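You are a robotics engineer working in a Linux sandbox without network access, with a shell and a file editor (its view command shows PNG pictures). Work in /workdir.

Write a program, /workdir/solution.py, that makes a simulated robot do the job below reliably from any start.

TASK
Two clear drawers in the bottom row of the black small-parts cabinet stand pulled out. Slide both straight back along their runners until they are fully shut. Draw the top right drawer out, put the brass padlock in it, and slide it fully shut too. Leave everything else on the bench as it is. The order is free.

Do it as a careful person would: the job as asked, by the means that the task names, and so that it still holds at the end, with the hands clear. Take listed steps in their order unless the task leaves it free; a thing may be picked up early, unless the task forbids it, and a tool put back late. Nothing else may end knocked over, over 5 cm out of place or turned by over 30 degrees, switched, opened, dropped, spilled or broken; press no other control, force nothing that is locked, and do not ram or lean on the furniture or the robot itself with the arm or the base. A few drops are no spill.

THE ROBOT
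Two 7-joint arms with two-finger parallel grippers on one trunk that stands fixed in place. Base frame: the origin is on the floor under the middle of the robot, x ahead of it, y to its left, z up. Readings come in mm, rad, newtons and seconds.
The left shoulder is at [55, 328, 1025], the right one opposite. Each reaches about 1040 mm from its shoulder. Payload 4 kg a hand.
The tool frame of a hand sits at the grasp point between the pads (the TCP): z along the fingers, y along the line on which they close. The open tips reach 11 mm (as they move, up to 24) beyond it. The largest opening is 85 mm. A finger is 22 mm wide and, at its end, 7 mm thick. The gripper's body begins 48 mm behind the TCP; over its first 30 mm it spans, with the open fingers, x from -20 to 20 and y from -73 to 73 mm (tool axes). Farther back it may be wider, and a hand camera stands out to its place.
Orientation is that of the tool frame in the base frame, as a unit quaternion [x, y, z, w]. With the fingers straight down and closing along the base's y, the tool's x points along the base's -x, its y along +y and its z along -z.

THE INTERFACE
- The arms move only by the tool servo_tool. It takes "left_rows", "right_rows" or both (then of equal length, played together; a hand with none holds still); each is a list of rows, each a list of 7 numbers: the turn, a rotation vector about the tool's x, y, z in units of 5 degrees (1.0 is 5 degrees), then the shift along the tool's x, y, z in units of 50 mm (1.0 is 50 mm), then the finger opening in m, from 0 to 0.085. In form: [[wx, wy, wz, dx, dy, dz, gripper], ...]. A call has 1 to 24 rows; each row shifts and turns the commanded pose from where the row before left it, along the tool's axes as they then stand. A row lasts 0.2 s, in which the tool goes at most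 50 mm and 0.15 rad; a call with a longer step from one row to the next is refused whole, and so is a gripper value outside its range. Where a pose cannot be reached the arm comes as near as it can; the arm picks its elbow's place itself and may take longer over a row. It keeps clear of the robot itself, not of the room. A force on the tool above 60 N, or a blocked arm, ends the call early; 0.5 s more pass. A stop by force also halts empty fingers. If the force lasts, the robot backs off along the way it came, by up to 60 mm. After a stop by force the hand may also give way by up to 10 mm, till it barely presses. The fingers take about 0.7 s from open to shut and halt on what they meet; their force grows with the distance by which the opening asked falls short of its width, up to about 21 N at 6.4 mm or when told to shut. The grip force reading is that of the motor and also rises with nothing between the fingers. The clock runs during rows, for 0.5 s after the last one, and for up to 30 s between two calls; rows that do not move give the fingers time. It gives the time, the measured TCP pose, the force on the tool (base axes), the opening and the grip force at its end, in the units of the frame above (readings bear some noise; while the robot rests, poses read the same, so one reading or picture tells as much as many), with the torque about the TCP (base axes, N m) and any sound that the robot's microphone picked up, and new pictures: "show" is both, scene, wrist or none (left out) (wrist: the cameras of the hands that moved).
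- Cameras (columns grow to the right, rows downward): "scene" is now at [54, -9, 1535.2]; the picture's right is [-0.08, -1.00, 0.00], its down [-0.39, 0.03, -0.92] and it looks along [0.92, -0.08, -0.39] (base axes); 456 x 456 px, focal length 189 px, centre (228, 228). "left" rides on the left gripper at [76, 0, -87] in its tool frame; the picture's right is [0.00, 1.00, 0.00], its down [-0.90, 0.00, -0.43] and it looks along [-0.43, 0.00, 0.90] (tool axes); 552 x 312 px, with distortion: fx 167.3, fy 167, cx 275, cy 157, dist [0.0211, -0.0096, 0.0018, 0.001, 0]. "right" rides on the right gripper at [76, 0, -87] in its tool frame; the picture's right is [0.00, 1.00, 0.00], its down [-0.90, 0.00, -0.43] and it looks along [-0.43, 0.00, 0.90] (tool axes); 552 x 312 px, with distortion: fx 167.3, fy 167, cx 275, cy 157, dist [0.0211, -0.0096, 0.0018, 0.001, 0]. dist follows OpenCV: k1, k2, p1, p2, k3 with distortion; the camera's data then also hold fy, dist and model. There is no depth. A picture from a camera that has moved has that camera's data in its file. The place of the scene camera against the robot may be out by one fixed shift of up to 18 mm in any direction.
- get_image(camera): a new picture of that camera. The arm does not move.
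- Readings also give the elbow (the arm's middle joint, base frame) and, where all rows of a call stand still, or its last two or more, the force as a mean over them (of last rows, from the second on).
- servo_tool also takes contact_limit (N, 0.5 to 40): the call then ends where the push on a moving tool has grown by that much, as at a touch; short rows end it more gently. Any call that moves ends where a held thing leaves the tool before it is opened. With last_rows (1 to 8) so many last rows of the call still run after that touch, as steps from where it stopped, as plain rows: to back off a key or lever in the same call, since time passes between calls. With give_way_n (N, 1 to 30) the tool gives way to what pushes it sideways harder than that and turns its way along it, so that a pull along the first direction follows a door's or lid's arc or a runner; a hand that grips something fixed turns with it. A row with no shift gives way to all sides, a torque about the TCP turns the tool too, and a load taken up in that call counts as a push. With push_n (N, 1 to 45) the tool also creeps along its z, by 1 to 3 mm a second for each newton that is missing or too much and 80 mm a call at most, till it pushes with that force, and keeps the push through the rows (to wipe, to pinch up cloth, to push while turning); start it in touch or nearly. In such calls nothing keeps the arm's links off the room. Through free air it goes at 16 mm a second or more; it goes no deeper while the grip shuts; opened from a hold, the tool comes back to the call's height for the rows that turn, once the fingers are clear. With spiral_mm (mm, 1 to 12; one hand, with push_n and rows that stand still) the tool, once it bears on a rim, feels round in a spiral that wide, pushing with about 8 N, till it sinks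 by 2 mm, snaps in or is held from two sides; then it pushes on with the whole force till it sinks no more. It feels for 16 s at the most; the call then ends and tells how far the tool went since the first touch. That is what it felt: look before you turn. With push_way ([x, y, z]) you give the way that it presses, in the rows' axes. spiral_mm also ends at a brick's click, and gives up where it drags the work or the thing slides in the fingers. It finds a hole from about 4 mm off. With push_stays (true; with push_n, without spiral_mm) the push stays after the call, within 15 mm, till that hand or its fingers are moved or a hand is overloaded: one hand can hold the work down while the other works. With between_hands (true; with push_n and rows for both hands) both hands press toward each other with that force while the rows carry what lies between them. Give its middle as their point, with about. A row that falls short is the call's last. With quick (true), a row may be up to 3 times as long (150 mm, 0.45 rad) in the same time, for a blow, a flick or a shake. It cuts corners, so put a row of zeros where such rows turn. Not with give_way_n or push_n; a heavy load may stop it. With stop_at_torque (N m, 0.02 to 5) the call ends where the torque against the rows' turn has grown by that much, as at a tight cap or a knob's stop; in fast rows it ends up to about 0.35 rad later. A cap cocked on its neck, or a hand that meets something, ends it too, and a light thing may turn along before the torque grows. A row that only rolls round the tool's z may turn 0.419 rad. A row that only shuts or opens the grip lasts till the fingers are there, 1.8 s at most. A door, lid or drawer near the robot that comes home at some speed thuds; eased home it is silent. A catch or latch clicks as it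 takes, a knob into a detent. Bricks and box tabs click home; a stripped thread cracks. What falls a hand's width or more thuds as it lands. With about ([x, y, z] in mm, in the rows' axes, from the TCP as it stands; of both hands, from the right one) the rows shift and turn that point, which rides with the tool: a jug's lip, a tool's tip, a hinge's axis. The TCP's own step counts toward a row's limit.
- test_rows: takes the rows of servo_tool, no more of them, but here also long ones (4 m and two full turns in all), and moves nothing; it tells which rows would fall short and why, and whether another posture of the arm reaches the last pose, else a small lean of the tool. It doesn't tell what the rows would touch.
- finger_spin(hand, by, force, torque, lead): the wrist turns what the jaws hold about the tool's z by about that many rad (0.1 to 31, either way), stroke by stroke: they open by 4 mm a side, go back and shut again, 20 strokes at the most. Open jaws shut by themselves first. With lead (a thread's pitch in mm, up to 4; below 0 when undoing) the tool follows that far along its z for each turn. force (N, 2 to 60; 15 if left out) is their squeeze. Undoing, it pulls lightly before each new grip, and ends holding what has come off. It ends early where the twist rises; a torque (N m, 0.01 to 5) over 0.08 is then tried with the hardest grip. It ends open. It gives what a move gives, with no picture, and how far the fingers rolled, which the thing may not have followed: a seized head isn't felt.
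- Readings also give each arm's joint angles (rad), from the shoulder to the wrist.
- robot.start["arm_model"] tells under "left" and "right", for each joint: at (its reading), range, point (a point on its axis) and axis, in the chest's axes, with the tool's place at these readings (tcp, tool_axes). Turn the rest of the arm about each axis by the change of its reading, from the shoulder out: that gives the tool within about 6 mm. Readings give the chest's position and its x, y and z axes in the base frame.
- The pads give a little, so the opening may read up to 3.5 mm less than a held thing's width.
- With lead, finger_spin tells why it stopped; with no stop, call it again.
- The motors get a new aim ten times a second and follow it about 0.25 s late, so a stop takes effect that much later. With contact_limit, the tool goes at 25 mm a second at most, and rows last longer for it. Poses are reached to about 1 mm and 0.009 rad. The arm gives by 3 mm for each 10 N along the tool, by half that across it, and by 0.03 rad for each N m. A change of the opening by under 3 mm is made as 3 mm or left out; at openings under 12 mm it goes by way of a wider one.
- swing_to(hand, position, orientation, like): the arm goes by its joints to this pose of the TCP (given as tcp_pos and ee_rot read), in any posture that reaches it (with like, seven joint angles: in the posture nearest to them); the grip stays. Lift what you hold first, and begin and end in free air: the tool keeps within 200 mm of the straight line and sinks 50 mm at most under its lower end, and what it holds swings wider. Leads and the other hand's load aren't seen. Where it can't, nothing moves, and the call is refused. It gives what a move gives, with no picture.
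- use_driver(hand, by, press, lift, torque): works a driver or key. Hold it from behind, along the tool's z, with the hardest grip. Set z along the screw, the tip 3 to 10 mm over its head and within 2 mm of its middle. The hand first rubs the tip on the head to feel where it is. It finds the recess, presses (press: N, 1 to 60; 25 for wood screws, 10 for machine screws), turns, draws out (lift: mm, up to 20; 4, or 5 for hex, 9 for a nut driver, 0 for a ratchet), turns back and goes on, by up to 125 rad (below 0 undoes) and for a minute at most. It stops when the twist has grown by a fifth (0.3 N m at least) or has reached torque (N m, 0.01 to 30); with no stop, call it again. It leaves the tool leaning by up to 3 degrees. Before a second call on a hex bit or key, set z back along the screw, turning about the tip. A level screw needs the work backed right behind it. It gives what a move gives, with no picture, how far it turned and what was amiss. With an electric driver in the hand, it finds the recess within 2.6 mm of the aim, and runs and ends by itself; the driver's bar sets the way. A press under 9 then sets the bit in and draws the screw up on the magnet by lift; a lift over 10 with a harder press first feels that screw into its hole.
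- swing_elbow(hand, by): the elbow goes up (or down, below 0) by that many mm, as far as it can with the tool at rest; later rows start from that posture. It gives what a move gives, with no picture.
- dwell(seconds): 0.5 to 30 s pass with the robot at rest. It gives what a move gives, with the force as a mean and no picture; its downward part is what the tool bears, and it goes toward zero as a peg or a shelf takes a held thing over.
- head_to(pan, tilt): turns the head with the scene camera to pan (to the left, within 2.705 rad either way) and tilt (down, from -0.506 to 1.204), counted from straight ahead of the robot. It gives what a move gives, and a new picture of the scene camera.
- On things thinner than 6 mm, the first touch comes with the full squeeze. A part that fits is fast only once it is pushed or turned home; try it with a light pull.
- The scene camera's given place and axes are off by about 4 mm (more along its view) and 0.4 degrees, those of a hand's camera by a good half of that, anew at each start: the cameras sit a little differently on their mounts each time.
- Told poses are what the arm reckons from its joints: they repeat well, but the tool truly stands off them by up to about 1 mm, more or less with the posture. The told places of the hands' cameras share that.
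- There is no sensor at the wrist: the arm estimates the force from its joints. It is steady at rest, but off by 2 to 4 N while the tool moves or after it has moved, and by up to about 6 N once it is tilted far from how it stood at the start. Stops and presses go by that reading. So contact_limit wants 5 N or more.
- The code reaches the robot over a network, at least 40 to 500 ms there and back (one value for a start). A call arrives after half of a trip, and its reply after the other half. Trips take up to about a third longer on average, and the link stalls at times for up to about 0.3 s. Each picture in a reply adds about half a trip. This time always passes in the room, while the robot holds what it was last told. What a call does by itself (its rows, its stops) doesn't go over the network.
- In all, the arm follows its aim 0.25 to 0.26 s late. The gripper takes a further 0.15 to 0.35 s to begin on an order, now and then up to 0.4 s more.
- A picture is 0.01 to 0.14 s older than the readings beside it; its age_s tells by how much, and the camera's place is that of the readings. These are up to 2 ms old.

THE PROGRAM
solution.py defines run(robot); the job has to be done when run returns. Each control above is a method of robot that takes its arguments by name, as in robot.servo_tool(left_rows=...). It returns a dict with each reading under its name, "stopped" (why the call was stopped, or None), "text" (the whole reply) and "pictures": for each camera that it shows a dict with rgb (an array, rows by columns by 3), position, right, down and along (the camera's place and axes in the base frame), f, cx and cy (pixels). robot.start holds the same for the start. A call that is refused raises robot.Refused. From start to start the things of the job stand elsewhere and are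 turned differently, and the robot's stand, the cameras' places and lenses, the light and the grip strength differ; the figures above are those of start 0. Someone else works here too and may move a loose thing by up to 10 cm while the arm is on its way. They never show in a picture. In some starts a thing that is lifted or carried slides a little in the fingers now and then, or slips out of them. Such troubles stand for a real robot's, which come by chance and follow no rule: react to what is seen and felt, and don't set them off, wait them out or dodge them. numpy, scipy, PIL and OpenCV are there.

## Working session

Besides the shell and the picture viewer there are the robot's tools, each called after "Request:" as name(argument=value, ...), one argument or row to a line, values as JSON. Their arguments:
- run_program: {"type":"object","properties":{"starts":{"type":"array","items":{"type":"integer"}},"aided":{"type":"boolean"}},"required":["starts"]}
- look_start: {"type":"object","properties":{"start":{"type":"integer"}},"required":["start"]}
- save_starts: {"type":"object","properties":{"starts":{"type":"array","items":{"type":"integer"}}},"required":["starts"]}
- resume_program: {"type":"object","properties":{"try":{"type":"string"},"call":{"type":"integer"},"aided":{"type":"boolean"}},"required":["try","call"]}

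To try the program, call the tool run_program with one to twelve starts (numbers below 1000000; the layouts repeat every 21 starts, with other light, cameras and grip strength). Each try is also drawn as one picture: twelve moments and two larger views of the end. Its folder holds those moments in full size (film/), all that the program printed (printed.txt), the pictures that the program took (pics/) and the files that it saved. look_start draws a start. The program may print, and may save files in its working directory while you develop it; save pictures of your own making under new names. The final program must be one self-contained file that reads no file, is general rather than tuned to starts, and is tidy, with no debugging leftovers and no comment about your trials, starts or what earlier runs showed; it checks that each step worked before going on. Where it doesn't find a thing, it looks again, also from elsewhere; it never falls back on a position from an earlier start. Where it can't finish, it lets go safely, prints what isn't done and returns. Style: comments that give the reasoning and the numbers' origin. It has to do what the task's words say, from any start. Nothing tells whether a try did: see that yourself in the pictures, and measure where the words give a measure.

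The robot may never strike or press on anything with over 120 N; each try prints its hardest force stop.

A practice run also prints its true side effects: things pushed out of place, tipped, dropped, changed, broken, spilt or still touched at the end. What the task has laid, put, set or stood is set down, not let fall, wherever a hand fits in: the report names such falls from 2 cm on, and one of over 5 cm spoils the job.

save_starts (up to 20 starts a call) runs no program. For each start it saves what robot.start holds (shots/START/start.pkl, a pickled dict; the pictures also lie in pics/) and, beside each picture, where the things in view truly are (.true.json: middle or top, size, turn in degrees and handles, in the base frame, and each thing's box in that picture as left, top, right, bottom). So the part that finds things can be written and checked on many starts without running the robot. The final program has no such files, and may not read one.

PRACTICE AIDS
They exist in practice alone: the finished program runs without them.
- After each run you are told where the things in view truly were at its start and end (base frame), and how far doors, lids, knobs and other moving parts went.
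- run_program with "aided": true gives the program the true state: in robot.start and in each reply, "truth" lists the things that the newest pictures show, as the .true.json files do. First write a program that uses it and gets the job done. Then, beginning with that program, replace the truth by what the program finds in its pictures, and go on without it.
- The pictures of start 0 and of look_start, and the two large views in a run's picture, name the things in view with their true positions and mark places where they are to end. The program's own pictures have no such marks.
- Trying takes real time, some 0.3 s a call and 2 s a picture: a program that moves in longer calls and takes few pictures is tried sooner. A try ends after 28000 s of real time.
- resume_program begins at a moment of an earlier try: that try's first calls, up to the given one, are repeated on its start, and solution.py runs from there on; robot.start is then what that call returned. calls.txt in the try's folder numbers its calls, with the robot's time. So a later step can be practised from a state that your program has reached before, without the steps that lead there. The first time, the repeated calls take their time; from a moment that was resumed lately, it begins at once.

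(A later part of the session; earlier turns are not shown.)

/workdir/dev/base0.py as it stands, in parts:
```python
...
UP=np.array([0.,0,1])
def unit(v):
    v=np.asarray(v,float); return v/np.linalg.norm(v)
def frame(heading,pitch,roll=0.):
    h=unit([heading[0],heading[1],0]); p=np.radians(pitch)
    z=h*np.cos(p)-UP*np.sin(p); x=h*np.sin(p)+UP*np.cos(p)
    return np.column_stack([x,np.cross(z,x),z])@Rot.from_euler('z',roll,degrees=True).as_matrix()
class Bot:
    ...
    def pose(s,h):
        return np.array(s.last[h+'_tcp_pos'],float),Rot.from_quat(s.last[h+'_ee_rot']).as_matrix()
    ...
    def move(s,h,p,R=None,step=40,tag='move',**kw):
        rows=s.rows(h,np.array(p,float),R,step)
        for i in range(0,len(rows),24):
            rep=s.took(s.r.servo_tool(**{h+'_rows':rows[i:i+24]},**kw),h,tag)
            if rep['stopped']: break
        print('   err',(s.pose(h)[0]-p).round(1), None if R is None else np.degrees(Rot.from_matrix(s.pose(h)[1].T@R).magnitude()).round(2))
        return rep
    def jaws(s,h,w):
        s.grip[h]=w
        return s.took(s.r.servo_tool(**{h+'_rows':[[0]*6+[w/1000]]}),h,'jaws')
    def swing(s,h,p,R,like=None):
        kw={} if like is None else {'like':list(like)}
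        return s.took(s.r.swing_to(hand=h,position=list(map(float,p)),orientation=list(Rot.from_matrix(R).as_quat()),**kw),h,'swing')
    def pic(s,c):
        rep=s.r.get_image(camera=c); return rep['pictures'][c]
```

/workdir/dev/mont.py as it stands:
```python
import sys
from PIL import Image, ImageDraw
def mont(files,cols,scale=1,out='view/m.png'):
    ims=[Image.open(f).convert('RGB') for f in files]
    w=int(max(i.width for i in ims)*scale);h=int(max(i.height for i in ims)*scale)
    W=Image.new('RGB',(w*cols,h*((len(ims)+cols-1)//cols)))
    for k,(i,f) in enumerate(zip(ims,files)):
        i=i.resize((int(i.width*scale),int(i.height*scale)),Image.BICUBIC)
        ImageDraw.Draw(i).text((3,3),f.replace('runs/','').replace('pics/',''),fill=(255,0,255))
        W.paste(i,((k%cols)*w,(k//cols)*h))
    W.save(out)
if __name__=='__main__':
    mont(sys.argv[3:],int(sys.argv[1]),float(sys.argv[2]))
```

View /workdir/view/m.png

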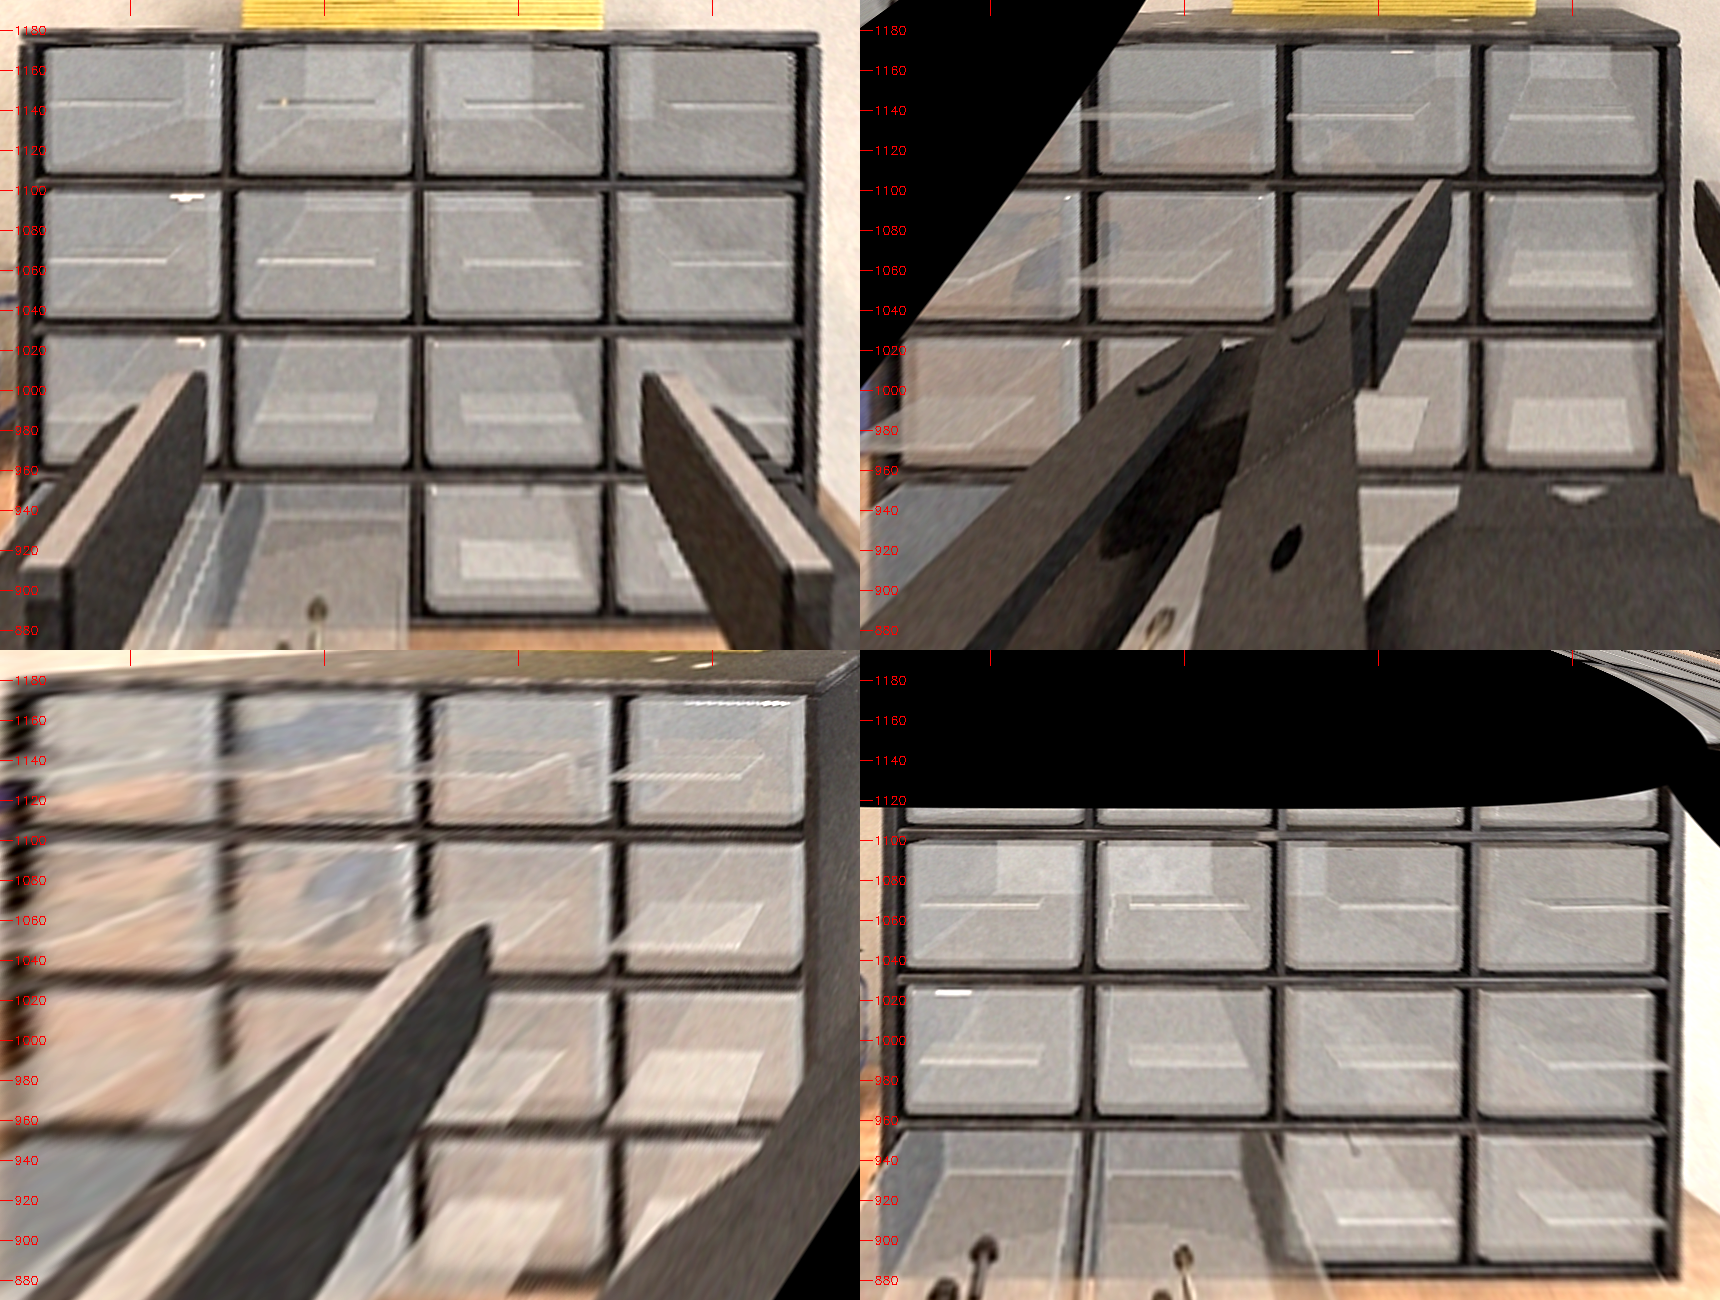

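```bash
cd /workdir; cat dev/base0.py > solution.py; cat >> solution.py <<'E'
def tip(w): return 11+np.sqrt(57.5**2-(w/2-5.5)**2)-44
def run(robot):
    b=Bot(robot)
    T={t['name']:t for t in robot.start['truth']}
    tr=T['top right fixings cabinet drawer']; H=np.array(tr['handles'][0]); a=unit(tr['axis']); r=np.cross(UP,a)
    h='right'
    def st():
        rep=robot.get_image(camera=h)
        for t in rep['truth']:
            if t['name'].startswith('top right') or t['name']=='padlock': print('    ',t)
    R=frame(-a,0)
    b.swing(h,H+a*200,R)
    b.jaws(h,70)
    b.move(h,H+a*25,R)
    print(b.move(h,H-a*10,R,step=3,contact_limit=6,tag='touch')['text'])
    p,_=b.pose(h); print('tip at',p[0]+tip(70))
    b.move(h,p+a*6,R)
    b.jaws(h,0); print(b.last['text']); st()
    p,_=b.pose(h)
    for d in (20,60,100):
        b.move(h,p+a*d,R,step=10); 
    st()
    print(b.move(h,p+a*135,R,step=3,contact_limit=8)['text']); st()
    b.jaws(h,70); st()
    b.move(h,H+a*200,R); b.pic(h)
    b.move(h,H+a*200+UP*130,frame(-a,30)); b.pic(h)
    for w,pitch,out in ((44,50,45),(44,40,40),(52,50,45),(32,50,45),(15,50,45)):
        b.jaws(h,w)
        R=frame(-a,pitch)
        P=H+a*(out-9)-R[:,2]*tip(w); 
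        b.move(h,P+UP*45,R)
        b.move(h,P-UP*35,R,step=4,contact_limit=6,tag='probe')
        p,R1=b.pose(h); c=p+R1[:,2]*tip(w)-R1[:,0]*11
        print('w',w,'pitch',pitch,'lowest corner',c.round(1)); st()
        b.move(h,P+UP*45,R)
E
```

```text
(no output)
```

Request:
run_program(
  starts=[1],
  aided=true,
)

```text
start 1: the program ran to its end; ended at 76 s after 44 calls; force stops 0; side effects: none; picture: runs/005_start1/film.png
truly, at the start (base frame, mm): bottom left fixings cabinet drawer middle [908.0, -35.0, 909.0], slid to 100.0 (shut 0.0, open 125.0); bottom second fixings cabinet drawer middle [908.0, -132.0, 909.0], slid to 100.0 (shut 0.0, open 125.0); top right fixings cabinet drawer middle [1008.0, -326.0, 1128.0], slid to 0.0 (shut 0.0, open 125.0); padlock middle [654.0, 254.0, 887.0], turned 38.0 degrees; top right fixings cabinet drawer inside top [1010.0, -326.0, 1111.0], turned -90.0 degrees; torch middle [568.0, -320.0, 902.0], turned -85.0 degrees; seventeen millimetre socket middle [598.0, 380.0, 902.0], turned 60.0 degrees; thirteen millimetre socket middle [598.0, 420.0, 902.0], turned 30.0 degrees; pencil middle [564.0, 200.0, 884.0], turned -75.0 degrees; eight millimetre socket middle [598.0, 460.0, 902.0], turned 0.0 degrees; safety goggles middle [669.0, -179.0, 917.0], turned -70.0 degrees
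truly, at the end (base frame, mm): bottom left fixings cabinet drawer middle [908.0, -35.0, 909.0], slid to 100.0 (shut 0.0, open 125.0); bottom second fixings cabinet drawer middle [908.0, -132.0, 909.0], slid to 100.0 (shut 0.0, open 125.0); top right fixings cabinet drawer middle [883.0, -326.0, 1128.0], slid to 124.8 (shut 0.0, open 125.0); padlock middle [654.0, 254.0, 887.0], turned 38.0 degrees; top right fixings cabinet drawer inside top [885.0, -326.0, 1111.0], turned -90.0 degrees; top third fixings cabinet drawer middle [1008.0, -228.0, 1128.0], slid to 0.0 (shut 0.0, open 125.0); second right fixings cabinet drawer middle [1008.0, -326.0, 1055.0], slid to 0.0 (shut 0.0, open 125.0); folding rule middle [1013.0, -180.0, 1197.0], turned -92.0 degrees; second third fixings cabinet drawer middle [1008.0, -228.0, 1055.0], slid to 0.0 (shut 0.0, open 125.0); top second fixings cabinet drawer middle [1008.0, -132.0, 1128.0], slid to 0.0 (shut 0.0, open 125.0); third right fixings cabinet drawer middle [1008.0, -326.0, 982.0], slid to 0.0 (shut 0.0, open 125.0); third third fixings cabinet drawer middle [1008.0, -228.0, 982.0], slid to 0.0 (shut 0.0, open 125.0); second second fixings cabinet drawer middle [1008.0, -132.0, 1055.0], slid to 0.0 (shut 0.0, open 125.0); bottom right fixings cabinet drawer middle [1008.0, -326.0, 909.0], slid to 0.0 (shut 0.0, open 125.0); third second fixings cabinet drawer middle [1008.0, -132.0, 982.0], slid to 0.0 (shut 0.0, open 125.0); seventeen millimetre socket middle [598.0, 380.0, 902.0], turned 60.0 degrees
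truly, parts that move: bottom left fixings cabinet drawer slides from 0 (shut) to 125 (open) mm: 100 at the start, 100 to 100 on the way, 100 at the end; bottom second fixings cabinet drawer slides from 0 (shut) to 125 (open) mm: 100 at the start, 100 to 100 on the way, 100 at the end; top right fixings cabinet drawer slides from 0 (shut) to 125 (open) mm: 0 at the start, 0 to 124.8 on the way, 124.8 at the end; second right fixings cabinet drawer slides from 0 (shut) to 125 (open) mm: 0 at the start, 0 to 0 on the way, 0 at the end; top third fixings cabinet drawer slides from 0 (shut) to 125 (open) mm: 0 at the start, 0 to 0 on the way, 0 at the end; second third fixings cabinet drawer slides from 0 (shut) to 125 (open) mm: 0 at the start, 0 to 0 on the way, 0 at the end; third right fixings cabinet drawer slides from 0 (shut) to 125 (open) mm: 0 at the start, 0 to 0 on the way, 0 at the end; third third fixings cabinet drawer slides from 0 (shut) to 125 (open) mm: 0 at the start, 0 to 0 on the way, 0 at the end
1.438, 0.002] stop None
move right t 60.6 p [872.2, -325.9, 1198.3] F [-1.1, 0.5, -0.9] w 32.5 q [0.012, 0.958, 0.421, 0.04, -0.417, 1.44, 0.009] stop None
   err [-1.7  0.1 -7.7] 0.56
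probe right t 63.9 p [873.0, -325.3, 1160.2] F [-0.2, 1.2, 1.0] w 32.5 q [0.105, 0.826, 0.424, 0.492, -0.394, 1.148, 0.108] stop stopped in row 13 (right hand): the force on the tool changed by as much as was asked; the commanded pose now lies on the row's line, as far along as the tool got
   err [-0.9  0.7 34.2] 0.75
w 32 pitch 50 lowest corner [ 880.  -325.3 1135.2]
     {'name': 'top right fixings cabinet drawer', 'centre': [883.0, -326.0, 1128.0], 'handles': [[800.0, -326.0, 1143.0]], 'moves': 'slides', 'axis': [-1.0, 0.0, 0.0], 'now': 124.8, 'shut_open': [0.0, 125.0]}
     {'name': 'padlock', 'centre': [654.0, 254.0, 887.0], 'size': [40.0, 62.0, 15.0], 'yaw': 38.0, 'tilt': 0, 'foot_top_z': [880.0, 895.0]}
     {'name': 'top right fixings cabinet drawer inside', 'top': [885.0, -326.0, 1111.0], 'size': [83.0, 145.0], 'yaw': -90.0}
move right t 66.3 p [872.7, -326.2, 1193.1] F [-1.8, 2.2, 0.7] w 32.5 q [0.021, 0.963, 0.565, 0.038, -0.55, 1.445, 0.003] stop None
   err [ -1.2  -0.2 -12.9] 0.39
jaws right t 67.9 p [872.6, -326.1, 1193.3] F [-1.9, 2.3, 0.7] w 15.2 q [0.021, 0.963, 0.565, 0.038, -0.55, 1.445, 0.003] stop None
move right t 69.4 p [871.3, -325.8, 1199.1] F [-2.6, 1.5, 0.1] w 15.2 q [0.021, 0.958, 0.586, 0.033, -0.569, 1.45, 0.0] stop None
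   err [-2.   0.2 -7.6] 0.53
probe right t 73.1 p [872.0, -326.5, 1155.1] F [-0.4, 1.9, 1.3] w 15.2 q [0.147, 0.831, 0.583, 0.524, -0.541, 1.152, 0.145] stop stopped in row 14 (right hand): the force on the tool changed by as much as was asked; the commanded pose now lies on the row's line, as far along as the tool got
   err [-1.3 -0.5 28.4] 0.64
w 15 pitch 50 lowest corner [ 879.5 -326.4 1129.4]
     {'name': 'top right fixings cabinet drawer', 'centre': [883.0, -326.0, 1128.0], 'handles': [[800.0, -326.0, 1143.0]], 'moves': 'slides', 'axis': [-1.0, 0.0, 0.0], 'now': 124.8, 'shut_open': [0.0, 125.0]}
     {'name': 'padlock', 'centre': [654.0, 254.0, 887.0], 'size': [40.0, 62.0, 15.0], 'yaw': 38.0, 'tilt': 0, 'foot_top_z': [880.0, 895.0]}
     {'name': 'top right fixings cabinet drawer inside', 'top': [885.0, -326.0, 1111.0], 'size': [83.0, 145.0], 'yaw': -90.0}
move right t 75.4 p [872.7, -325.3, 1192.8] F [-0.4, 1.6, -1.4] w 15.2 q [0.023, 0.958, 0.571, 0.054, -0.562, 1.438, 0.012] stop None
   err [ -0.6   0.7 -13.9] 0.21
```

```bash
cd /workdir; grep -v "'name'\|joint\|chest\|left_\|elbow\|head pan" runs/005_start1/printed.txt | cut -c1-190 | head -75; grep -o "'now': [0-9.]*" runs/005_start1/printed.txt | tr '\n' ' '; ls runs/005_start1/pics/*right.png
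```

```text
swing right t 8.6 p [725.0, -326.0, 1142.4] F [-0.9, 2.4, 2.2] w 85.1 q [-0.129, 0.459, -0.18, 2.105, -0.04, -0.993, 0.105] stop None
jaws right t 10.0 p [725.0, -325.9, 1142.4] F [-0.9, 2.5, 2.2] w 69.9 q [-0.127, 0.459, -0.18, 2.105, -0.04, -0.993, 0.106] stop None
move right t 11.8 p [899.9, -325.6, 1143.1] F [0.0, 1.3, 0.9] w 70.5 q [-0.093, 0.745, -0.168, 1.492, -0.058, -0.658, 0.157] stop None
   err [-0.1  0.4  0.1] 0.33
touch right t 14.2 p [917.7, -325.6, 1142.4] F [-2.7, 0.2, 2.6] w 70.5 q [-0.086, 0.78, -0.164, 1.419, -0.058, -0.621, 0.159] stop stopped in row 8 (right hand): the force on the tool change
   err [-17.3   0.4  -0.6] 0.33
time: 14.2
right_tcp_pos: [917.7, -325.6, 1142.4]
right_ee_rot: [0.709, -0.002, 0.706, 0.0]
right_contact_force: [-2.7, 0.2, 2.6]
right_moment: [-0.14, 0.47, 0.32]
right_gripper_width: 70.5
right_grip_force: 0.0
stopped in row 8 (right hand): the force on the tool changed by as much as was asked; the commanded pose now lies on the row's line, as far along as the tool got
tip at 934.0558507170123
move right t 15.1 p [912.1, -326.3, 1143.8] F [-0.7, 2.3, 1.4] w 70.5 q [-0.098, 0.771, -0.173, 1.443, -0.031, -0.644, 0.15] stop None
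   err [ 0.4 -0.7  1.4] 0.44
jaws right t 17.0 p [911.9, -327.1, 1142.6] F [-0.7, -1.0, 0.8] w 55.7 q [-0.093, 0.771, -0.168, 1.445, -0.042, -0.648, 0.154] stop None
time: 17.0
right_tcp_pos: [911.9, -327.1, 1142.6]
right_ee_rot: [0.706, 0.001, 0.708, 0.001]
right_contact_force: [-0.7, -1.0, 0.8]
right_mean force: [-0.63, 1.04, 1.15]
right_moment: [-0.15, 0.24, -1.08]
right_gripper_width: 55.7
right_grip_force: 42.6
move right t 18.6 p [891.7, -327.0, 1142.9] F [-0.2, -3.1, 0.6] w 55.7 q [-0.099, 0.735, -0.171, 1.527, -0.042, -0.693, 0.15] stop None
   err [-0.2  0.1  0.3] 0.36
move right t 20.2 p [851.2, -327.0, 1143.1] F [1.0, 2.1, 1.0] w 55.7 q [-0.11, 0.658, -0.176, 1.677, -0.045, -0.759, 0.14] stop None
   err [-0.7  0.1  0.5] 0.08
move right t 21.8 p [812.6, -326.9, 1143.0] F [0.3, -4.0, 2.0] w 55.7 q [-0.119, 0.593, -0.182, 1.815, -0.047, -0.833, 0.131] stop None
   err [0.7 0.2 0.4] 0.16
move right t 25.1 p [788.8, -326.8, 1143.3] F [1.0, -1.2, 2.8] w 55.7 q [-0.126, 0.553, -0.185, 1.895, -0.042, -0.869, 0.12] stop stopped in row 11 (right hand): the force on the tool change
   err [11.9  0.3  0.7] 0.2
time: 25.1
right_tcp_pos: [788.8, -326.8, 1143.3]
right_ee_rot: [0.708, 0.0, 0.706, -0.001]
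right_contact_force: [1.0, -1.2, 2.8]
right_moment: [0.03, 0.13, 1.4]
right_gripper_width: 55.7
right_grip_force: 43.6
stopped in row 11 (right hand): the force on the tool changed by as much as was asked; the commanded pose now lies on the row's line, as far along as the tool got
jaws right t 27.0 p [788.7, -326.4, 1142.6] F [0.0, 3.1, -0.5] w 70.5 q [-0.131, 0.555, -0.187, 1.897, -0.028, -0.871, 0.115] stop None
move right t 28.6 p [724.4, -326.0, 1143.6] F [0.1, 1.0, 1.8] w 70.5 q [-0.138, 0.456, -0.192, 2.105, -0.042, -0.986, 0.105] stop None
   err [-0.6  0.   0.6] 0.0
move right t 31.3 p [725.6, -325.8, 1272.8] F [-0.7, 1.7, 0.3] w 70.5 q [0.234, 0.197, 0.293, 1.408, -0.164, 0.501, 0.119] stop None
   err [ 0.6  0.2 -0.2] 0.3
jaws right t 33.1 p [725.4, -326.1, 1273.1] F [-0.9, 1.6, 0.5] w 44.5 q [0.232, 0.197, 0.291, 1.412, -0.164, 0.496, 0.12] stop None
move right t 35.7 p [868.8, -326.3, 1206.3] F [-0.9, 1.5, 0.1] w 44.5 q [0.01, 0.949, 0.304, 0.037, -0.297, 1.445, 0.002] stop None
   err [-6.  -0.3  1.4] 0.86
probe right t 39.7 p [872.1, -327.0, 1158.5] F [-1.4, 0.9, -0.5] w 44.5 q [0.075, 0.824, 0.305, 0.485, -0.283, 1.147, 0.075] stop stopped in row 16 (right hand): the force on the tool change
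   err [-2.7 -1.  33.6] 0.35
w 44 pitch 50 lowest corner [ 878.  -327.  1134.5]
move right t 41.7 p [873.5, -325.9, 1194.3] F [-2.2, 1.1, -0.3] w 44.5 q [0.014, 0.967, 0.377, 0.035, -0.368, 1.44, 0.002] stop None
   err [ -1.3   0.1 -10.6] 0.27
jaws right t 42.7 p [873.4, -326.0, 1194.1] F [-2.0, 1.0, -0.3] w 44.5 q [0.014, 0.965, 0.377, 0.037, -0.368, 1.438, 0.002] stop None
move right t 44.4 p [876.4, -325.6, 1201.7] F [-1.0, 2.1, 0.7] w 44.5 q [0.136, 0.7, 0.379, 0.721, -0.365, 0.887, 0.152] stop None
   err [-0.7  0.4 -0.5] 0.26
probe right t 47.8 p [877.0, -325.8, 1162.6] F [-1.2, 0.7, 2.2] w 44.5 q [0.15, 0.686, 0.356, 0.876, -0.367, 0.74, 0.19] stop stopped in row 13 (right hand): the force on the tool changed by
   err [-0.1  0.2 40.4] 0.62
w 44 pitch 40 lowest corner [ 887.  -325.8 1140.1]
move right t 49.2 p [877.6, -326.0, 1200.1] F [-1.5, 1.5, -1.1] w 44.5 q [0.14, 0.716, 0.386, 0.684, -0.344, 0.918, 0.119] stop None
   err [ 0.5  0.  -2.1] 1.0
jaws right t 50.4 p [877.0, -326.3, 1202.7] F [0.4, 2.1, -0.1] w 52.4 q [0.14, 0.71, 0.386, 0.691, -0.346, 0.909, 0.122] stop None
move right t 52.0 p [875.7, -326.1, 1202.6] F [-1.4, 2.0, 0.5] w 52.4 q [0.014, 0.956, 0.396, 0.04, -0.389, 1.422, 0.0] stop None
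   err [ 0.  -0.1 -1.3] 1.48
probe right t 55.6 p [875.3, -326.2, 1159.2] F [-0.9, 0.7, 1.4] w 52.4 q [0.093, 0.831, 0.384, 0.48, -0.36, 1.148, 0.091] stop stopped in row 14 (right hand): the force on the tool changed b
   err [-0.4 -0.2 35.3] 0.89
w 52 pitch 50 lowest corner [ 880.5 -326.1 1136.3]
move right t 57.7 p [874.5, -325.8, 1191.3] F [-1.6, 1.2, 1.2] w 52.4 q [0.012, 0.969, 0.382, 0.037, -0.377, 1.436, 0.002] stop None
   err [ -1.2   0.2 -12.6] 0.18
jaws right t 59.1 p [874.4, -325.5, 1192.2] F [-2.8, 1.9, -0.5] w 32.5 q [0.012, 0.97, 0.382, 0.033, -0.377, 1.438, 0.002] stop None
move right t 60.6 p [872.2, -325.9, 1198.3] F [-1.1, 0.5, -0.9] w 32.5 q [0.012, 0.958, 0.421, 0.04, -0.417, 1.44, 0.009] stop None
   err [-1.7  0.1 -7.7] 0.56
probe right t 63.9 p [873.0, -325.3, 1160.2] F [-0.2, 1.2, 1.0] w 32.5 q [0.105, 0.826, 0.424, 0.492, -0.394, 1.148, 0.108] stop stopped in row 13 (right hand): the force on the tool changed
'now': 0.2 'now': 100.2 'now': 124.8 'now': 124.8 'now': 124.6 'now': 124.7 'now': 124.5 'now': 124.8 'now': 124.8 runs/005_start1/pics/000_right.png
runs/005_start1/pics/009_right.png
runs/005_start1/pics/014_right.png
runs/005_start1/pics/016_right.png
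runs/005_start1/pics/019_right.png
runs/005_start1/pics/021_right.png
runs/005_start1/pics/024_right.png
runs/005_start1/pics/029_right.png
runs/005_start1/pics/035_right.png
runs/005_start1/pics/041_right.png
runs/005_start1/pics/047_right.png
runs/005_start1/pics/053_right.png
```

```bash
cd /workdir; cat >> dev/base0.py <<'E'
def tip(w): return 11+np.sqrt(57.5**2-(w/2-5.5)**2)-44
def hv(deg): return np.array([np.cos(np.radians(deg)),np.sin(np.radians(deg)),0])
def nominal(h,p):
    s=1 if h=='left' else -1
    az=np.arctan2(p[1]-s*328,p[0]-55)
    return [-s*az,.5,0,1.5,0,0.3,0]
E
cat dev/base0.py > solution.py; cat >> solution.py <<'E'
def run(robot):
    b=Bot(robot)
    T={t['name']:t for t in robot.start['truth']}
    tr=T['top right fixings cabinet drawer']; H=np.array(tr['handles'][0]); a=unit(tr['axis']); r=np.cross(UP,a)
    def st(h):
        rep=robot.get_image(camera=h); o=None
        for t in rep['truth']:
            if t['name']=='padlock': print('    ',t); o=t
        return o
    for h,s in (('left',1),('right',-1)):
        p=np.array([430,s*300,1370.]); b.swing(h,p,frame([1,0],30),nominal(h,p)); b.pic(h)
    b.pic('scene')
    # hand portraits
    b.move('right',[600,-120,1250],frame([1,0],30))
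    b.move('left',[520,70,1250],frame([0.3,-1],10)); b.pic('left')
    b.move('right',[600,-120,1250],frame([1,0],30,-90)); b.pic('left')
    b.jaws('right',40); b.pic('left');b.jaws('right',0); b.pic('left')
    b.move('right',[600,-120,1250],frame([1,0],30,90)); b.pic('left')
    b.move('right',[600,-120,1250],frame([1,0],30,0));
    b.move('left',[520,300,1250],frame([1,0],40))
    h='right'
    R=frame(-a,15)
    b.jaws(h,70)
    b.move(h,H+a*100,R)
    b.move(h,H+a*14,R)
    b.jaws(h,0)
    p,_=b.pose(h)
    b.move(h,p+a*120,R,step=12)
    b.jaws(h,70)
    b.move(h,H+a*220,R)
    b.move(h,[450,-350,1250],frame([1,0],40))
    h='left'
    t=T['padlock']
    b.move(h,np.array(t['centre'])+UP*150,frame([1,0],70)); t=st(h)
    sd=hv(t['yaw']+90); P=np.array(t['centre'])-sd*13; P[2]=880
    R=frame(-sd,90)
    b.jaws(h,65)
    b.move(h,P+UP*80,R); t=st(h)
    b.move(h,P+UP*(tip(40)+2),R,step=15); st(h)
    b.jaws(h,0); st(h)
    b.move(h,P+UP*160,R); st(h)
    S=np.array([540,0,880.])
    R=frame(hv(-150),90)
    b.move(h,S+UP*160,R);
    b.move(h,S+UP*40,R);
    b.move(h,S+UP*15,R,step=3,contact_limit=5); st(h)
    b.jaws(h,60)
    b.move(h,S+UP*160,R); t=st(h)
    b.move(h,[450,350,1250],frame([1,0],60))
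    h='right'
    b.move(h,S+UP*160,frame(hv(30),70)); t=st(h)
    sd=hv(t['yaw']+90); P=np.array(t['centre'])+sd*3; P[2]=880
    R=frame(sd,100)
    b.jaws(h,60)
    b.move(h,P+UP*80,R); st(h)
    b.move(h,P+UP*3.5-R[:,2]*tip(40),R,step=15); st(h)
    b.jaws(h,0); st(h)
    b.move(h,P+UP*160,R); st(h)
    Q=H+a*45; Q[2]=1111
    R=frame(-a,45)
    b.move(h,Q+a*180+UP*130,R); st(h)
    b.move(h,Q+UP*95-R[:,2]*tip(40),R); st(h)
    R=frame(-a,52)
    b.move(h,Q+UP*50-R[:,2]*tip(40),R); st(h)
    print(b.move(h,Q+UP*15-R[:,2]*tip(40),R,step=3,contact_limit=5)['text']); st(h)
    print(b.jaws(h,48)['text']); st(h)
    R=frame(-a,45)
    b.move(h,Q+UP*95-R[:,2]*tip(40),R); st(h)
E
```

```text
(no output)
```

Request:
run_program(
  starts=[1],
  aided=true,
)

```text
start 1: the program ran to its end; ended at 128 s after 70 calls; force stops 0; side effects: none; picture: runs/006_start1/film.png
truly, at the start (base frame, mm): bottom left fixings cabinet drawer middle [908.0, -35.0, 909.0], slid to 100.0 (shut 0.0, open 125.0); bottom second fixings cabinet drawer middle [908.0, -132.0, 909.0], slid to 100.0 (shut 0.0, open 125.0); top right fixings cabinet drawer middle [1008.0, -326.0, 1128.0], slid to 0.0 (shut 0.0, open 125.0); padlock middle [654.0, 254.0, 887.0], turned 38.0 degrees; top right fixings cabinet drawer inside top [1010.0, -326.0, 1111.0], turned -90.0 degrees; torch middle [568.0, -320.0, 902.0], turned -85.0 degrees; seventeen millimetre socket middle [598.0, 380.0, 902.0], turned 60.0 degrees; thirteen millimetre socket middle [598.0, 420.0, 902.0], turned 30.0 degrees; pencil middle [564.0, 200.0, 884.0], turned -75.0 degrees; eight millimetre socket middle [598.0, 460.0, 902.0], turned 0.0 degrees; safety goggles middle [669.0, -179.0,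 917.0], turned -70.0 degrees
truly, at the end (base frame, mm): bottom left fixings cabinet drawer middle [908.0, -35.0, 909.0], slid to 100.0 (shut 0.0, open 125.0); bottom second fixings cabinet drawer middle [908.0, -132.0, 909.0], slid to 100.0 (shut 0.0, open 125.0); top right fixings cabinet drawer middle [898.0, -326.0, 1128.0], slid to 109.9 (shut 0.0, open 125.0); padlock middle [551.0, 6.0, 887.0], turned -60.0 degrees; top right fixings cabinet drawer inside top [900.0, -326.0, 1111.0], turned -90.0 degrees; top third fixings cabinet drawer middle [1008.0, -228.0, 1128.0], slid to 0.0 (shut 0.0, open 125.0); folding rule middle [1013.0, -180.0, 1197.0], turned -92.0 degrees; second right fixings cabinet drawer middle [1008.0, -326.0, 1055.0], slid to 0.0 (shut 0.0, open 125.0); second third fixings cabinet drawer middle [1008.0, -228.0, 1055.0], slid to 0.0 (shut 0.0, open 125.0); top second fixings cabinet drawer middle [1008.0, -132.0, 1128.0], slid to 0.0 (shut 0.0, open 125.0); third right fixings cabinet drawer middle [1008.0, -326.0, 982.0], slid to 0.0 (shut 0.0, open 125.0); second second fixings cabinet drawer middle [1008.0, -132.0, 1055.0], slid to 0.0 (shut 0.0, open 125.0); third third fixings cabinet drawer middle [1008.0, -228.0, 982.0], slid to 0.0 (shut 0.0, open 125.0); top left fixings cabinet drawer middle [1008.0, -34.0, 1128.0], slid to 0.0 (shut 0.0, open 125.0); third second fixings cabinet drawer middle [1008.0, -132.0, 982.0], slid to 0.0 (shut 0.0, open 125.0); bottom right fixings cabinet drawer middle [1008.0, -326.0, 909.0], slid to 0.0 (shut 0.0, open 125.0)
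truly, parts that move: bottom left fixings cabinet drawer slides from 0 (shut) to 125 (open) mm: 100 at the start, 100 to 100 on the way, 100 at the end; bottom second fixings cabinet drawer slides from 0 (shut) to 125 (open) mm: 100 at the start, 100 to 100 on the way, 100 at the end; top right fixings cabinet drawer slides from 0 (shut) to 125 (open) mm: 0 at the start, 0 to 121.6 on the way, 109.9 at the end; top second fixings cabinet drawer slides from 0 (shut) to 125 (open) mm: 0 at the start, 0 to 0 on the way, 0 at the end; top left fixings cabinet drawer slides from 0 (shut) to 125 (open) mm: 0 at the start, 0 to 0 on the way, 0 at the end; top third fixings cabinet drawer slides from 0 (shut) to 125 (open) mm: 0 at the start, 0 to 0 on the way, 0 at the end; second right fixings cabinet drawer slides from 0 (shut) to 125 (open) mm: 0 at the start, 0 to 0 on the way, 0 at the end; second third fixings cabinet drawer slides from 0 (shut) to 125 (open) mm: 0 at the start, 0 to 0 on the way, 0 at the end
top None
   err [-0.6 -1.1  3. ] 0.3
time: 119.7
left_tcp_pos: [449.7, 348.8, 1251.2]
left_ee_rot: [0.965, -0.001, 0.261, 0.0]
left_contact_force: [-1.9, -1.1, -1.5]
left_moment: [0.26, -0.39, 0.22]
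left_gripper_width: 60.0
left_grip_force: 0.0
left_joint angles: [-0.089, -0.166, -0.003, 1.482, -0.045, 1.299, 0.089]
left_elbow: [-10.0, 329.0, 1440.0]
right_tcp_pos: [865.5, -327.1, 1146.8]
right_ee_rot: [0.946, 0.0, 0.323, 0.0]
right_contact_force: [-1.1, -0.5, 4.0]
right_moment: [-0.01, 0.06, 0.16]
right_gripper_width: 0.0
right_grip_force: 32.9
right_joint angles: [-2.95, -0.981, -1.726, 0.424, 1.796, -1.407, -2.887]
right_elbow: [404.2, -249.9, 1254.2]
right joints allow a turn about the tool's z of: [0.175, -5.934]
chest position: [-0.0, 0.3, 1024.9]
chest axes: [[1.0, 0.0, 0.0001], [0.0, 1.0, 0.0], [-0.0001, 0.0, 1.0]]
head pan, tilt: [0.103, 0.515]
     {'name': 'padlock', 'centre': [551.0, 6.0, 887.0], 'size': [40.0, 62.0, 15.0], 'yaw': -60.0, 'tilt': 0, 'foot_top_z': [880.0, 895.0]}
jaws right t 126.0 p [864.4, -326.6, 1150.2] F [0.2, -0.6, 5.9] w 8.0 q [-2.955, -0.976, -1.728, 0.415, 1.794, -1.412, -2.89] stop None
time: 126.0
left_tcp_pos: [449.6, 348.9, 1251.3]
left_ee_rot: [0.965, -0.001, 0.261, 0.0]
left_contact_force: [-1.8, -1.0, -1.2]
left_mean force: [-1.8, -1.08, -1.23]
left_moment: [0.22, -0.35, 0.23]
left_gripper_width: 60.0
left_grip_force: 0.1
left_joint angles: [-0.089, -0.166, -0.003, 1.482, -0.045, 1.299, 0.089]
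left_elbow: [-10.0, 329.0, 1440.0]
right_tcp_pos: [864.4, -326.6, 1150.2]
right_ee_rot: [0.946, 0.001, 0.324, -0.001]
right_contact_force: [0.2, -0.6, 5.9]
right_mean force: [0.48, -0.54, 5.9]
right_moment: [-0.07, -0.08, 0.07]
right_gripper_width: 8.0
right_grip_force: 0.1
right_joint angles: [-2.955, -0.976, -1.728, 0.415, 1.794, -1.412, -2.89]
right_elbow: [404.1, -252.0, 1255.0]
right joints allow a turn about the tool's z of: [0.175, -5.934]
chest position: [-0.0, 0.4, 1024.9]
chest axes: [[1.0, 0.0, 0.0002], [0.0, 1.0, -0.0001], [-0.0002, 0.0001, 1.0]]
head pan, tilt: [0.103, 0.515]
     {'name': 'padlock', 'centre': [551.0, 6.0, 887.0], 'size': [40.0, 62.0, 15.0], 'yaw': -60.0, 'tilt': 0, 'foot_top_z': [880.0, 895.0]}
move right t 127.7 p [857.5, -325.8, 1241.7] F [-6.7, 1.2, 8.4] w 48.1 q [-2.929, -0.883, -1.672, 0.429, 1.759, -1.361, -2.878] stop None
   err [-6.5  0.2 19.7] 1.7
     {'name': 'padlock', 'centre': [551.0, 6.0, 887.0], 'size': [40.0, 62.0, 15.0], 'yaw': -60.0, 'tilt': 0, 'foot_top_z': [880.0, 895.0]}
```

```bash
cd /workdir; grep "^move\|^swing\|^jaws\|err\|padlock'," runs/006_start1/printed.txt | sed "s/'size.*'yaw'/yaw/; s/'name': //" | cut -c1-170 | paste -sd'\n' | awk '/err/{printf " %s",$0; next}{printf "\n%s",$0}' | sed -n 1,70p; ls runs/006_start1/pics/*.png | tr '\n' ' ' | sed 's#runs/006_start1/pics/##g'
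```

```text
swing left t 8.0 p [429.6, 300.0, 1370.3] F [-1.8, 0.5, 0.7] w 85.1 q [0.171, -0.45, -0.035, 1.62, 0.204, 0.949, -0.239] stop None
swing right t 17.4 p [430.1, -300.2, 1369.7] F [-1.6, 1.2, 0.6] w 85.1 q [0.19, -0.452, -0.026, 1.627, 0.22, 0.941, -0.241] stop None
move right t 21.1 p [600.9, -121.4, 1251.2] F [-0.9, 2.2, 0.5] w 85.1 q [0.023, 0.12, -0.71, 1.599, 1.025, 0.803, -1.199] stop None    err [ 0.9 -1.4  1.2] 0.34
move left t 24.3 p [520.2, 69.7, 1249.2] F [-2.1, 1.1, -0.6] w 85.1 q [2.126, -0.96, 1.288, 1.82, -0.051, 0.438, 0.979] stop None    err [ 0.2 -0.3 -0.8] 0.37
move right t 29.1 p [599.5, -119.4, 1250.2] F [-1.0, 0.8, 0.9] w 85.1 q [-0.04, 0.134, -0.799, 1.593, 1.047, 0.829, 0.36] stop None    err [-0.5  0.6  0.2] 0.35
jaws right t 31.3 p [599.7, -119.5, 1249.9] F [-0.9, 0.7, 0.9] w 39.5 q [-0.04, 0.134, -0.799, 1.593, 1.049, 0.831, 0.36] stop None
jaws right t 33.4 p [599.6, -119.4, 1249.9] F [-1.0, 0.8, 1.0] w 0.0 q [-0.04, 0.134, -0.799, 1.593, 1.049, 0.831, 0.36] stop None
move right t 39.3 p [599.9, -119.8, 1249.9] F [-0.9, 1.5, -0.7] w 0.0 q [0.168, 0.101, -0.545, 1.614, 1.005, 0.773, -2.416] stop None
move right t 40.8 p [599.8, -119.5, 1249.4] F [-0.9, 2.0, -0.2] w 0.0 q [0.187, 0.099, -0.518, 1.611, 0.986, 0.77, -2.745] stop None    err [-0.2  0.5 -0.6] 0.26
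move right t 44.9 p [600.4, -119.3, 1249.9] F [-2.3, 2.5, 0.1] w 0.0 q [0.058, 0.12, -0.681, 1.606, 1.038, 0.805, -1.211] stop None    err [ 0.4  0.7 -0.1] 0.36
move left t 48.2 p [520.3, 299.9, 1248.9] F [-0.5, -0.1, -0.6] w 85.1 q [0.401, -0.223, 0.195, 1.749, 0.278, 0.766, -0.307] stop None    err [ 0.3 -0.1 -1.1] 0.19
jaws right t 50.0 p [600.0, -120.1, 1250.4] F [-0.4, 1.5, 0.7] w 70.5 q [0.056, 0.117, -0.679, 1.606, 1.037, 0.803, -1.211] stop None
move right t 52.7 p [825.3, -324.9, 1142.8] F [-0.7, 1.4, 1.0] w 70.5 q [-0.464, 0.627, -0.752, 1.621, 2.485, 0.443, -2.173] stop None    err [ 0.3  1.1 -0.2] 0.38
move right t 54.4 p [911.4, -326.1, 1142.5] F [0.3, 1.5, 0.0] w 70.5 q [-0.281, 0.754, -0.553, 1.297, 2.306, 0.304, -1.998] stop None    err [ 0.4 -0.1 -0.5] 0.31
jaws right t 56.3 p [911.5, -326.8, 1142.8] F [0.4, 0.9, 0.5] w 55.7 q [-0.283, 0.754, -0.555, 1.297, 2.307, 0.302, -1.998] stop None
move right t 59.1 p [791.2, -326.6, 1142.9] F [-0.4, -1.7, 0.8] w 55.7 q [-0.529, 0.572, -0.81, 1.738, 2.525, 0.492, -2.231] stop None    err [-0.3  0.2  0.1] 0.11
jaws right t 60.5 p [791.3, -326.5, 1143.1] F [-1.5, 1.9, 0.8] w 70.5 q [-0.529, 0.572, -0.81, 1.738, 2.524, 0.492, -2.229] stop None
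move right t 62.0 p [705.2, -326.1, 1142.3] F [-0.4, 2.5, 1.0] w 70.5 q [-0.702, 0.426, -0.946, 2.005, 2.621, 0.569, -2.402] stop None    err [ 0.2 -0.1 -0.7] 0.05
move right t 66.7 p [450.2, -351.4, 1250.5] F [-0.9, 2.1, 1.0] w 70.5 q [-3.07, 0.387, -2.934, 1.845, 3.054, -0.812, -2.944] stop None    err [ 0.2 -1.4  0.5] 1.32
move left t 68.9 p [654.2, 253.6, 1037.2] F [-0.6, -0.4, -0.4] w 85.1 q [0.33, 0.466, 0.286, 1.351, -0.115, 0.993, -0.047] stop None    err [ 0.2 -0.4  0.2] 0.12
     {'padlock', 'centre': [654.0, 254.0, 887.0], yaw: 38.0, 'tilt': 0, 'foot_top_z': [880.0, 895.0]}
jaws left t 70.7 p [653.7, 253.6, 1037.1] F [0.6, -1.3, -1.0] w 65.2 q [0.33, 0.464, 0.286, 1.354, -0.113, 0.988, -0.047] stop None
move left t 73.3 p [662.7, 243.5, 959.9] F [-0.4, -0.1, -0.7] w 65.2 q [0.157, 0.791, 0.044, 0.942, -0.035, 1.412, 0.787] stop None    err [ 0.7 -0.3 -0.1] 0.26
     {'padlock', 'centre': [654.0, 254.0, 887.0], yaw: 38.0, 'tilt': 0, 'foot_top_z': [880.0, 895.0]}
move left t 75.4 p [661.6, 243.4, 905.2] F [-0.7, -1.6, -0.7] w 65.2 q [0.159, 0.82, 0.04, 1.065, -0.033, 1.255, 0.784] stop None    err [-0.4 -0.4  0.6] 0.31
     {'padlock', 'centre': [654.0, 254.0, 887.0], yaw: 38.0, 'tilt': 0, 'foot_top_z': [880.0, 895.0]}
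jaws left t 77.9 p [661.6, 243.6, 905.6] F [-0.7, -1.3, -1.1] w 40.1 q [0.159, 0.819, 0.04, 1.065, -0.033, 1.255, 0.784] stop None
     {'padlock', 'centre': [654.0, 254.0, 887.0], yaw: 38.0, 'tilt': 0, 'foot_top_z': [880.0, 895.0]}
move left t 80.0 p [661.8, 244.2, 1039.7] F [-1.9, -1.3, -3.1] w 40.1 q [0.148, 0.778, 0.035, 0.714, -0.028, 1.653, 0.785] stop None    err [-0.2  0.4 -0.3] 0.4
     {'padlock', 'centre': [654.0, 254.0, 1022.0], yaw: 38.0, 'tilt': 0, 'foot_top_z': [1014.0, 1029.0]}
move left t 84.3 p [541.0, -1.3, 1038.7] F [0.1, -1.2, -1.2] w 40.1 q [0.471, 0.721, -0.337, 0.862, 0.227, 1.588, 1.887] stop None    err [ 1.  -1.3 -1.3] 0.62
move left t 85.7 p [539.3, -0.1, 920.6] F [-1.9, -1.5, -1.7] w 40.1 q [0.443, 0.771, -0.318, 1.155, 0.225, 1.248, 1.871] stop None    err [-0.7 -0.1  0.6] 0.34
move left t 87.9 p [540.1, -0.4, 908.6] F [-0.3, -0.3, -0.1] w 40.1 q [0.443, 0.785, -0.316, 1.168, 0.23, 1.223, 1.868] stop stopped in row 7 (left hand): the force on th    err [ 0.1 -0.4 13.6] 0.34
     {'padlock', 'centre': [551.0, 6.0, 888.0], yaw: -60.0, 'tilt': 2, 'foot_top_z': [879.0, 896.0]}
jaws left t 89.8 p [540.1, -0.4, 908.6] F [0.0, -0.2, -0.7] w 60.0 q [0.443, 0.785, -0.316, 1.168, 0.23, 1.222, 1.868] stop None
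move left t 91.5 p [539.5, 0.6, 1040.3] F [0.0, -0.6, 0.1] w 60.0 q [0.464, 0.712, -0.335, 0.874, 0.216, 1.583, 1.899] stop None    err [-0.5  0.6  0.3] 0.09
     {'padlock', 'centre': [551.0, 6.0, 887.0], yaw: -60.0, 'tilt': 0, 'foot_top_z': [880.0, 895.0]}
move left t 97.1 p [449.9, 348.9, 1251.5] F [-0.5, 0.4, -1.1] w 60.0 q [-0.089, -0.166, -0.002, 1.482, -0.047, 1.299, 0.087] stop None    err [-0.1 -1.1  1.5] 0.27
move right t 98.3 p [464.7, -299.3, 1219.0] F [-2.3, 0.8, -1.3] w 70.5 q [-3.046, 0.316, -3.033, 1.857, 3.068, -0.801, -2.997] stop None    err [ -75.3 -299.3  179. ] 35.65
     {'padlock', 'centre': [551.0, 6.0, 887.0], yaw: -60.0, 'tilt': 0, 'foot_top_z': [880.0, 895.0]}
jaws right t 100.1 p [464.6, -299.8, 1219.1] F [-1.5, 1.5, -0.8] w 60.4 q [-3.044, 0.318, -3.028, 1.857, 3.065, -0.801, -2.993] stop None
move right t 101.1 p [469.9, -284.0, 1203.4] F [-1.3, 0.5, 0.4] w 60.4 q [-3.032, 0.271, -3.056, 1.84, 3.075, -0.829, -3.005] stop None    err [ -83.7 -291.5  243.4] 57.08
     {'padlock', 'centre': [551.0, 6.0, 887.0], yaw: -60.0, 'tilt': 0, 'foot_top_z': [880.0, 895.0]}
move right t 102.7 p [475.2, -269.7, 1187.5] F [-1.3, 2.8, -0.6] w 60.4 q [-3.009, 0.227, -3.061, 1.831, 3.07, -0.84, -3.0] stop None
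move right t 104.2 p [507.2, -243.6, 1179.5] F [-1.5, 1.5, 1.5] w 60.4 q [-2.971, 0.084, -3.065, 1.688, 3.06, -0.935, -2.995] stop None    err [ -49.8 -253.1  273.7] 48.06
     {'padlock', 'centre': [551.0, 6.0, 887.0], yaw: -60.0, 'tilt': 0, 'foot_top_z': [880.0, 895.0]}
jaws right t 106.6 p [507.2, -243.6, 1179.4] F [-1.5, 1.5, 1.4] w 0.0 q [-2.971, 0.084, -3.065, 1.689, 3.06, -0.934, -2.995] stop None
     {'padlock', 'centre': [551.0, 6.0, 887.0], yaw: -60.0, 'tilt': 0, 'foot_top_z': [880.0, 895.0]}
move right t 108.1 p [511.5, -224.1, 1166.9] F [-1.6, 1.4, -0.7] w 0.0 q [-2.937, 0.024, -3.072, 1.637, 3.061, -0.991, -3.007] stop None    err [ -42.1 -231.6  126.9] 43.9
     {'padlock', 'centre': [551.0, 6.0, 887.0], yaw: -60.0, 'tilt': 0, 'foot_top_z': [880.0, 895.0]}
move right t 111.2 p [699.6, -326.5, 1241.8] F [-2.0, 1.4, -0.8] w 0.0 q [-2.55, -0.38, -2.121, 1.199, 2.527, -0.99, -2.737] stop None    err [-0.4 -0.5  0.8] 0.12
     {'padlock', 'centre': [551.0, 6.0, 887.0], yaw: -60.0, 'tilt': 0, 'foot_top_z': [880.0, 895.0]}
move right t 113.5 p [863.9, -325.8, 1221.2] F [-1.1, 0.9, -0.8] w 0.0 q [-2.99, -0.831, -2.199, 0.412, 2.253, -1.264, -2.939] stop None    err [-0.1  0.2 -0.8] 0.28
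     {'padlock', 'centre': [551.0, 6.0, 887.0], yaw: -60.0, 'tilt': 0, 'foot_top_z': [880.0, 895.0]}
move right t 116.1 p [865.4, -324.7, 1179.0] F [-2.0, 0.7, 0.8] w 0.0 q [-3.051, -0.96, -1.761, 0.216, 1.794, -1.463, -3.004] stop None    err [-0.7  1.3  0.2] 0.68
     {'padlock', 'centre': [551.0, 6.0, 887.0], yaw: -60.0, 'tilt': 0, 'foot_top_z': [880.0, 895.0]}
move right t 119.7 p [865.5, -327.1, 1146.8] F [-1.1, -0.5, 4.0] w 0.0 q [-2.95, -0.981, -1.726, 0.424, 1.796, -1.407, -2.887] stop None    err [-0.6 -1.1  3. ] 0.3
     {'padlock', 'centre': [551.0, 6.0, 887.0], yaw: -60.0, 'tilt': 0, 'foot_top_z': [880.0, 895.0]}
jaws right t 126.0 p [864.4, -326.6, 1150.2] F [0.2, -0.6, 5.9] w 8.0 q [-2.955, -0.976, -1.728, 0.415, 1.794, -1.412, -2.89] stop None
     {'padlock', 'centre': [551.0, 6.0, 887.0], yaw: -60.0, 'tilt': 0, 'foot_top_z': [880.0, 895.0]}
move right t 127.7 p [857.5, -325.8, 1241.7] F [-6.7, 1.2, 8.4] w 48.1 q [-2.929, -0.883, -1.672, 0.429, 1.759, -1.361, -2.878] stop None    err [-6.5  0.2 19.7] 1.7
     {'padlock', 'centre': [551.0, 6.0, 887.0], yaw: -60.0, 'tilt': 0, 'foot_top_z': [880.0, 895.0]}000_left.png 000_right.png 000_scene.png 003_left.png 006_right.png 007_scene.png 011_left.png 013_left.png 016_left.png 018_left.png 022_left.png 039_left.png 042_left.png 045_left.png 047_left.png 049_left.png 055_left.png 059_left.png 063_right.png 066_right.png 070_right.png 072_right.png 074_right.png 077_right.png 079_right.png 082_right.png 084_right.png 087_right.png 089_right.png 
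```

```bash
cd /workdir; P=runs/006_start1/pics; python3 dev/mont.py 3 1.2 $P/003_left.png $P/006_right.png $P/011_left.png $P/013_left.png $P/016_left.png $P/018_left.png $P/022_left.png $P/045_left.png $P/049_left.png
```

```text
(no output)
```

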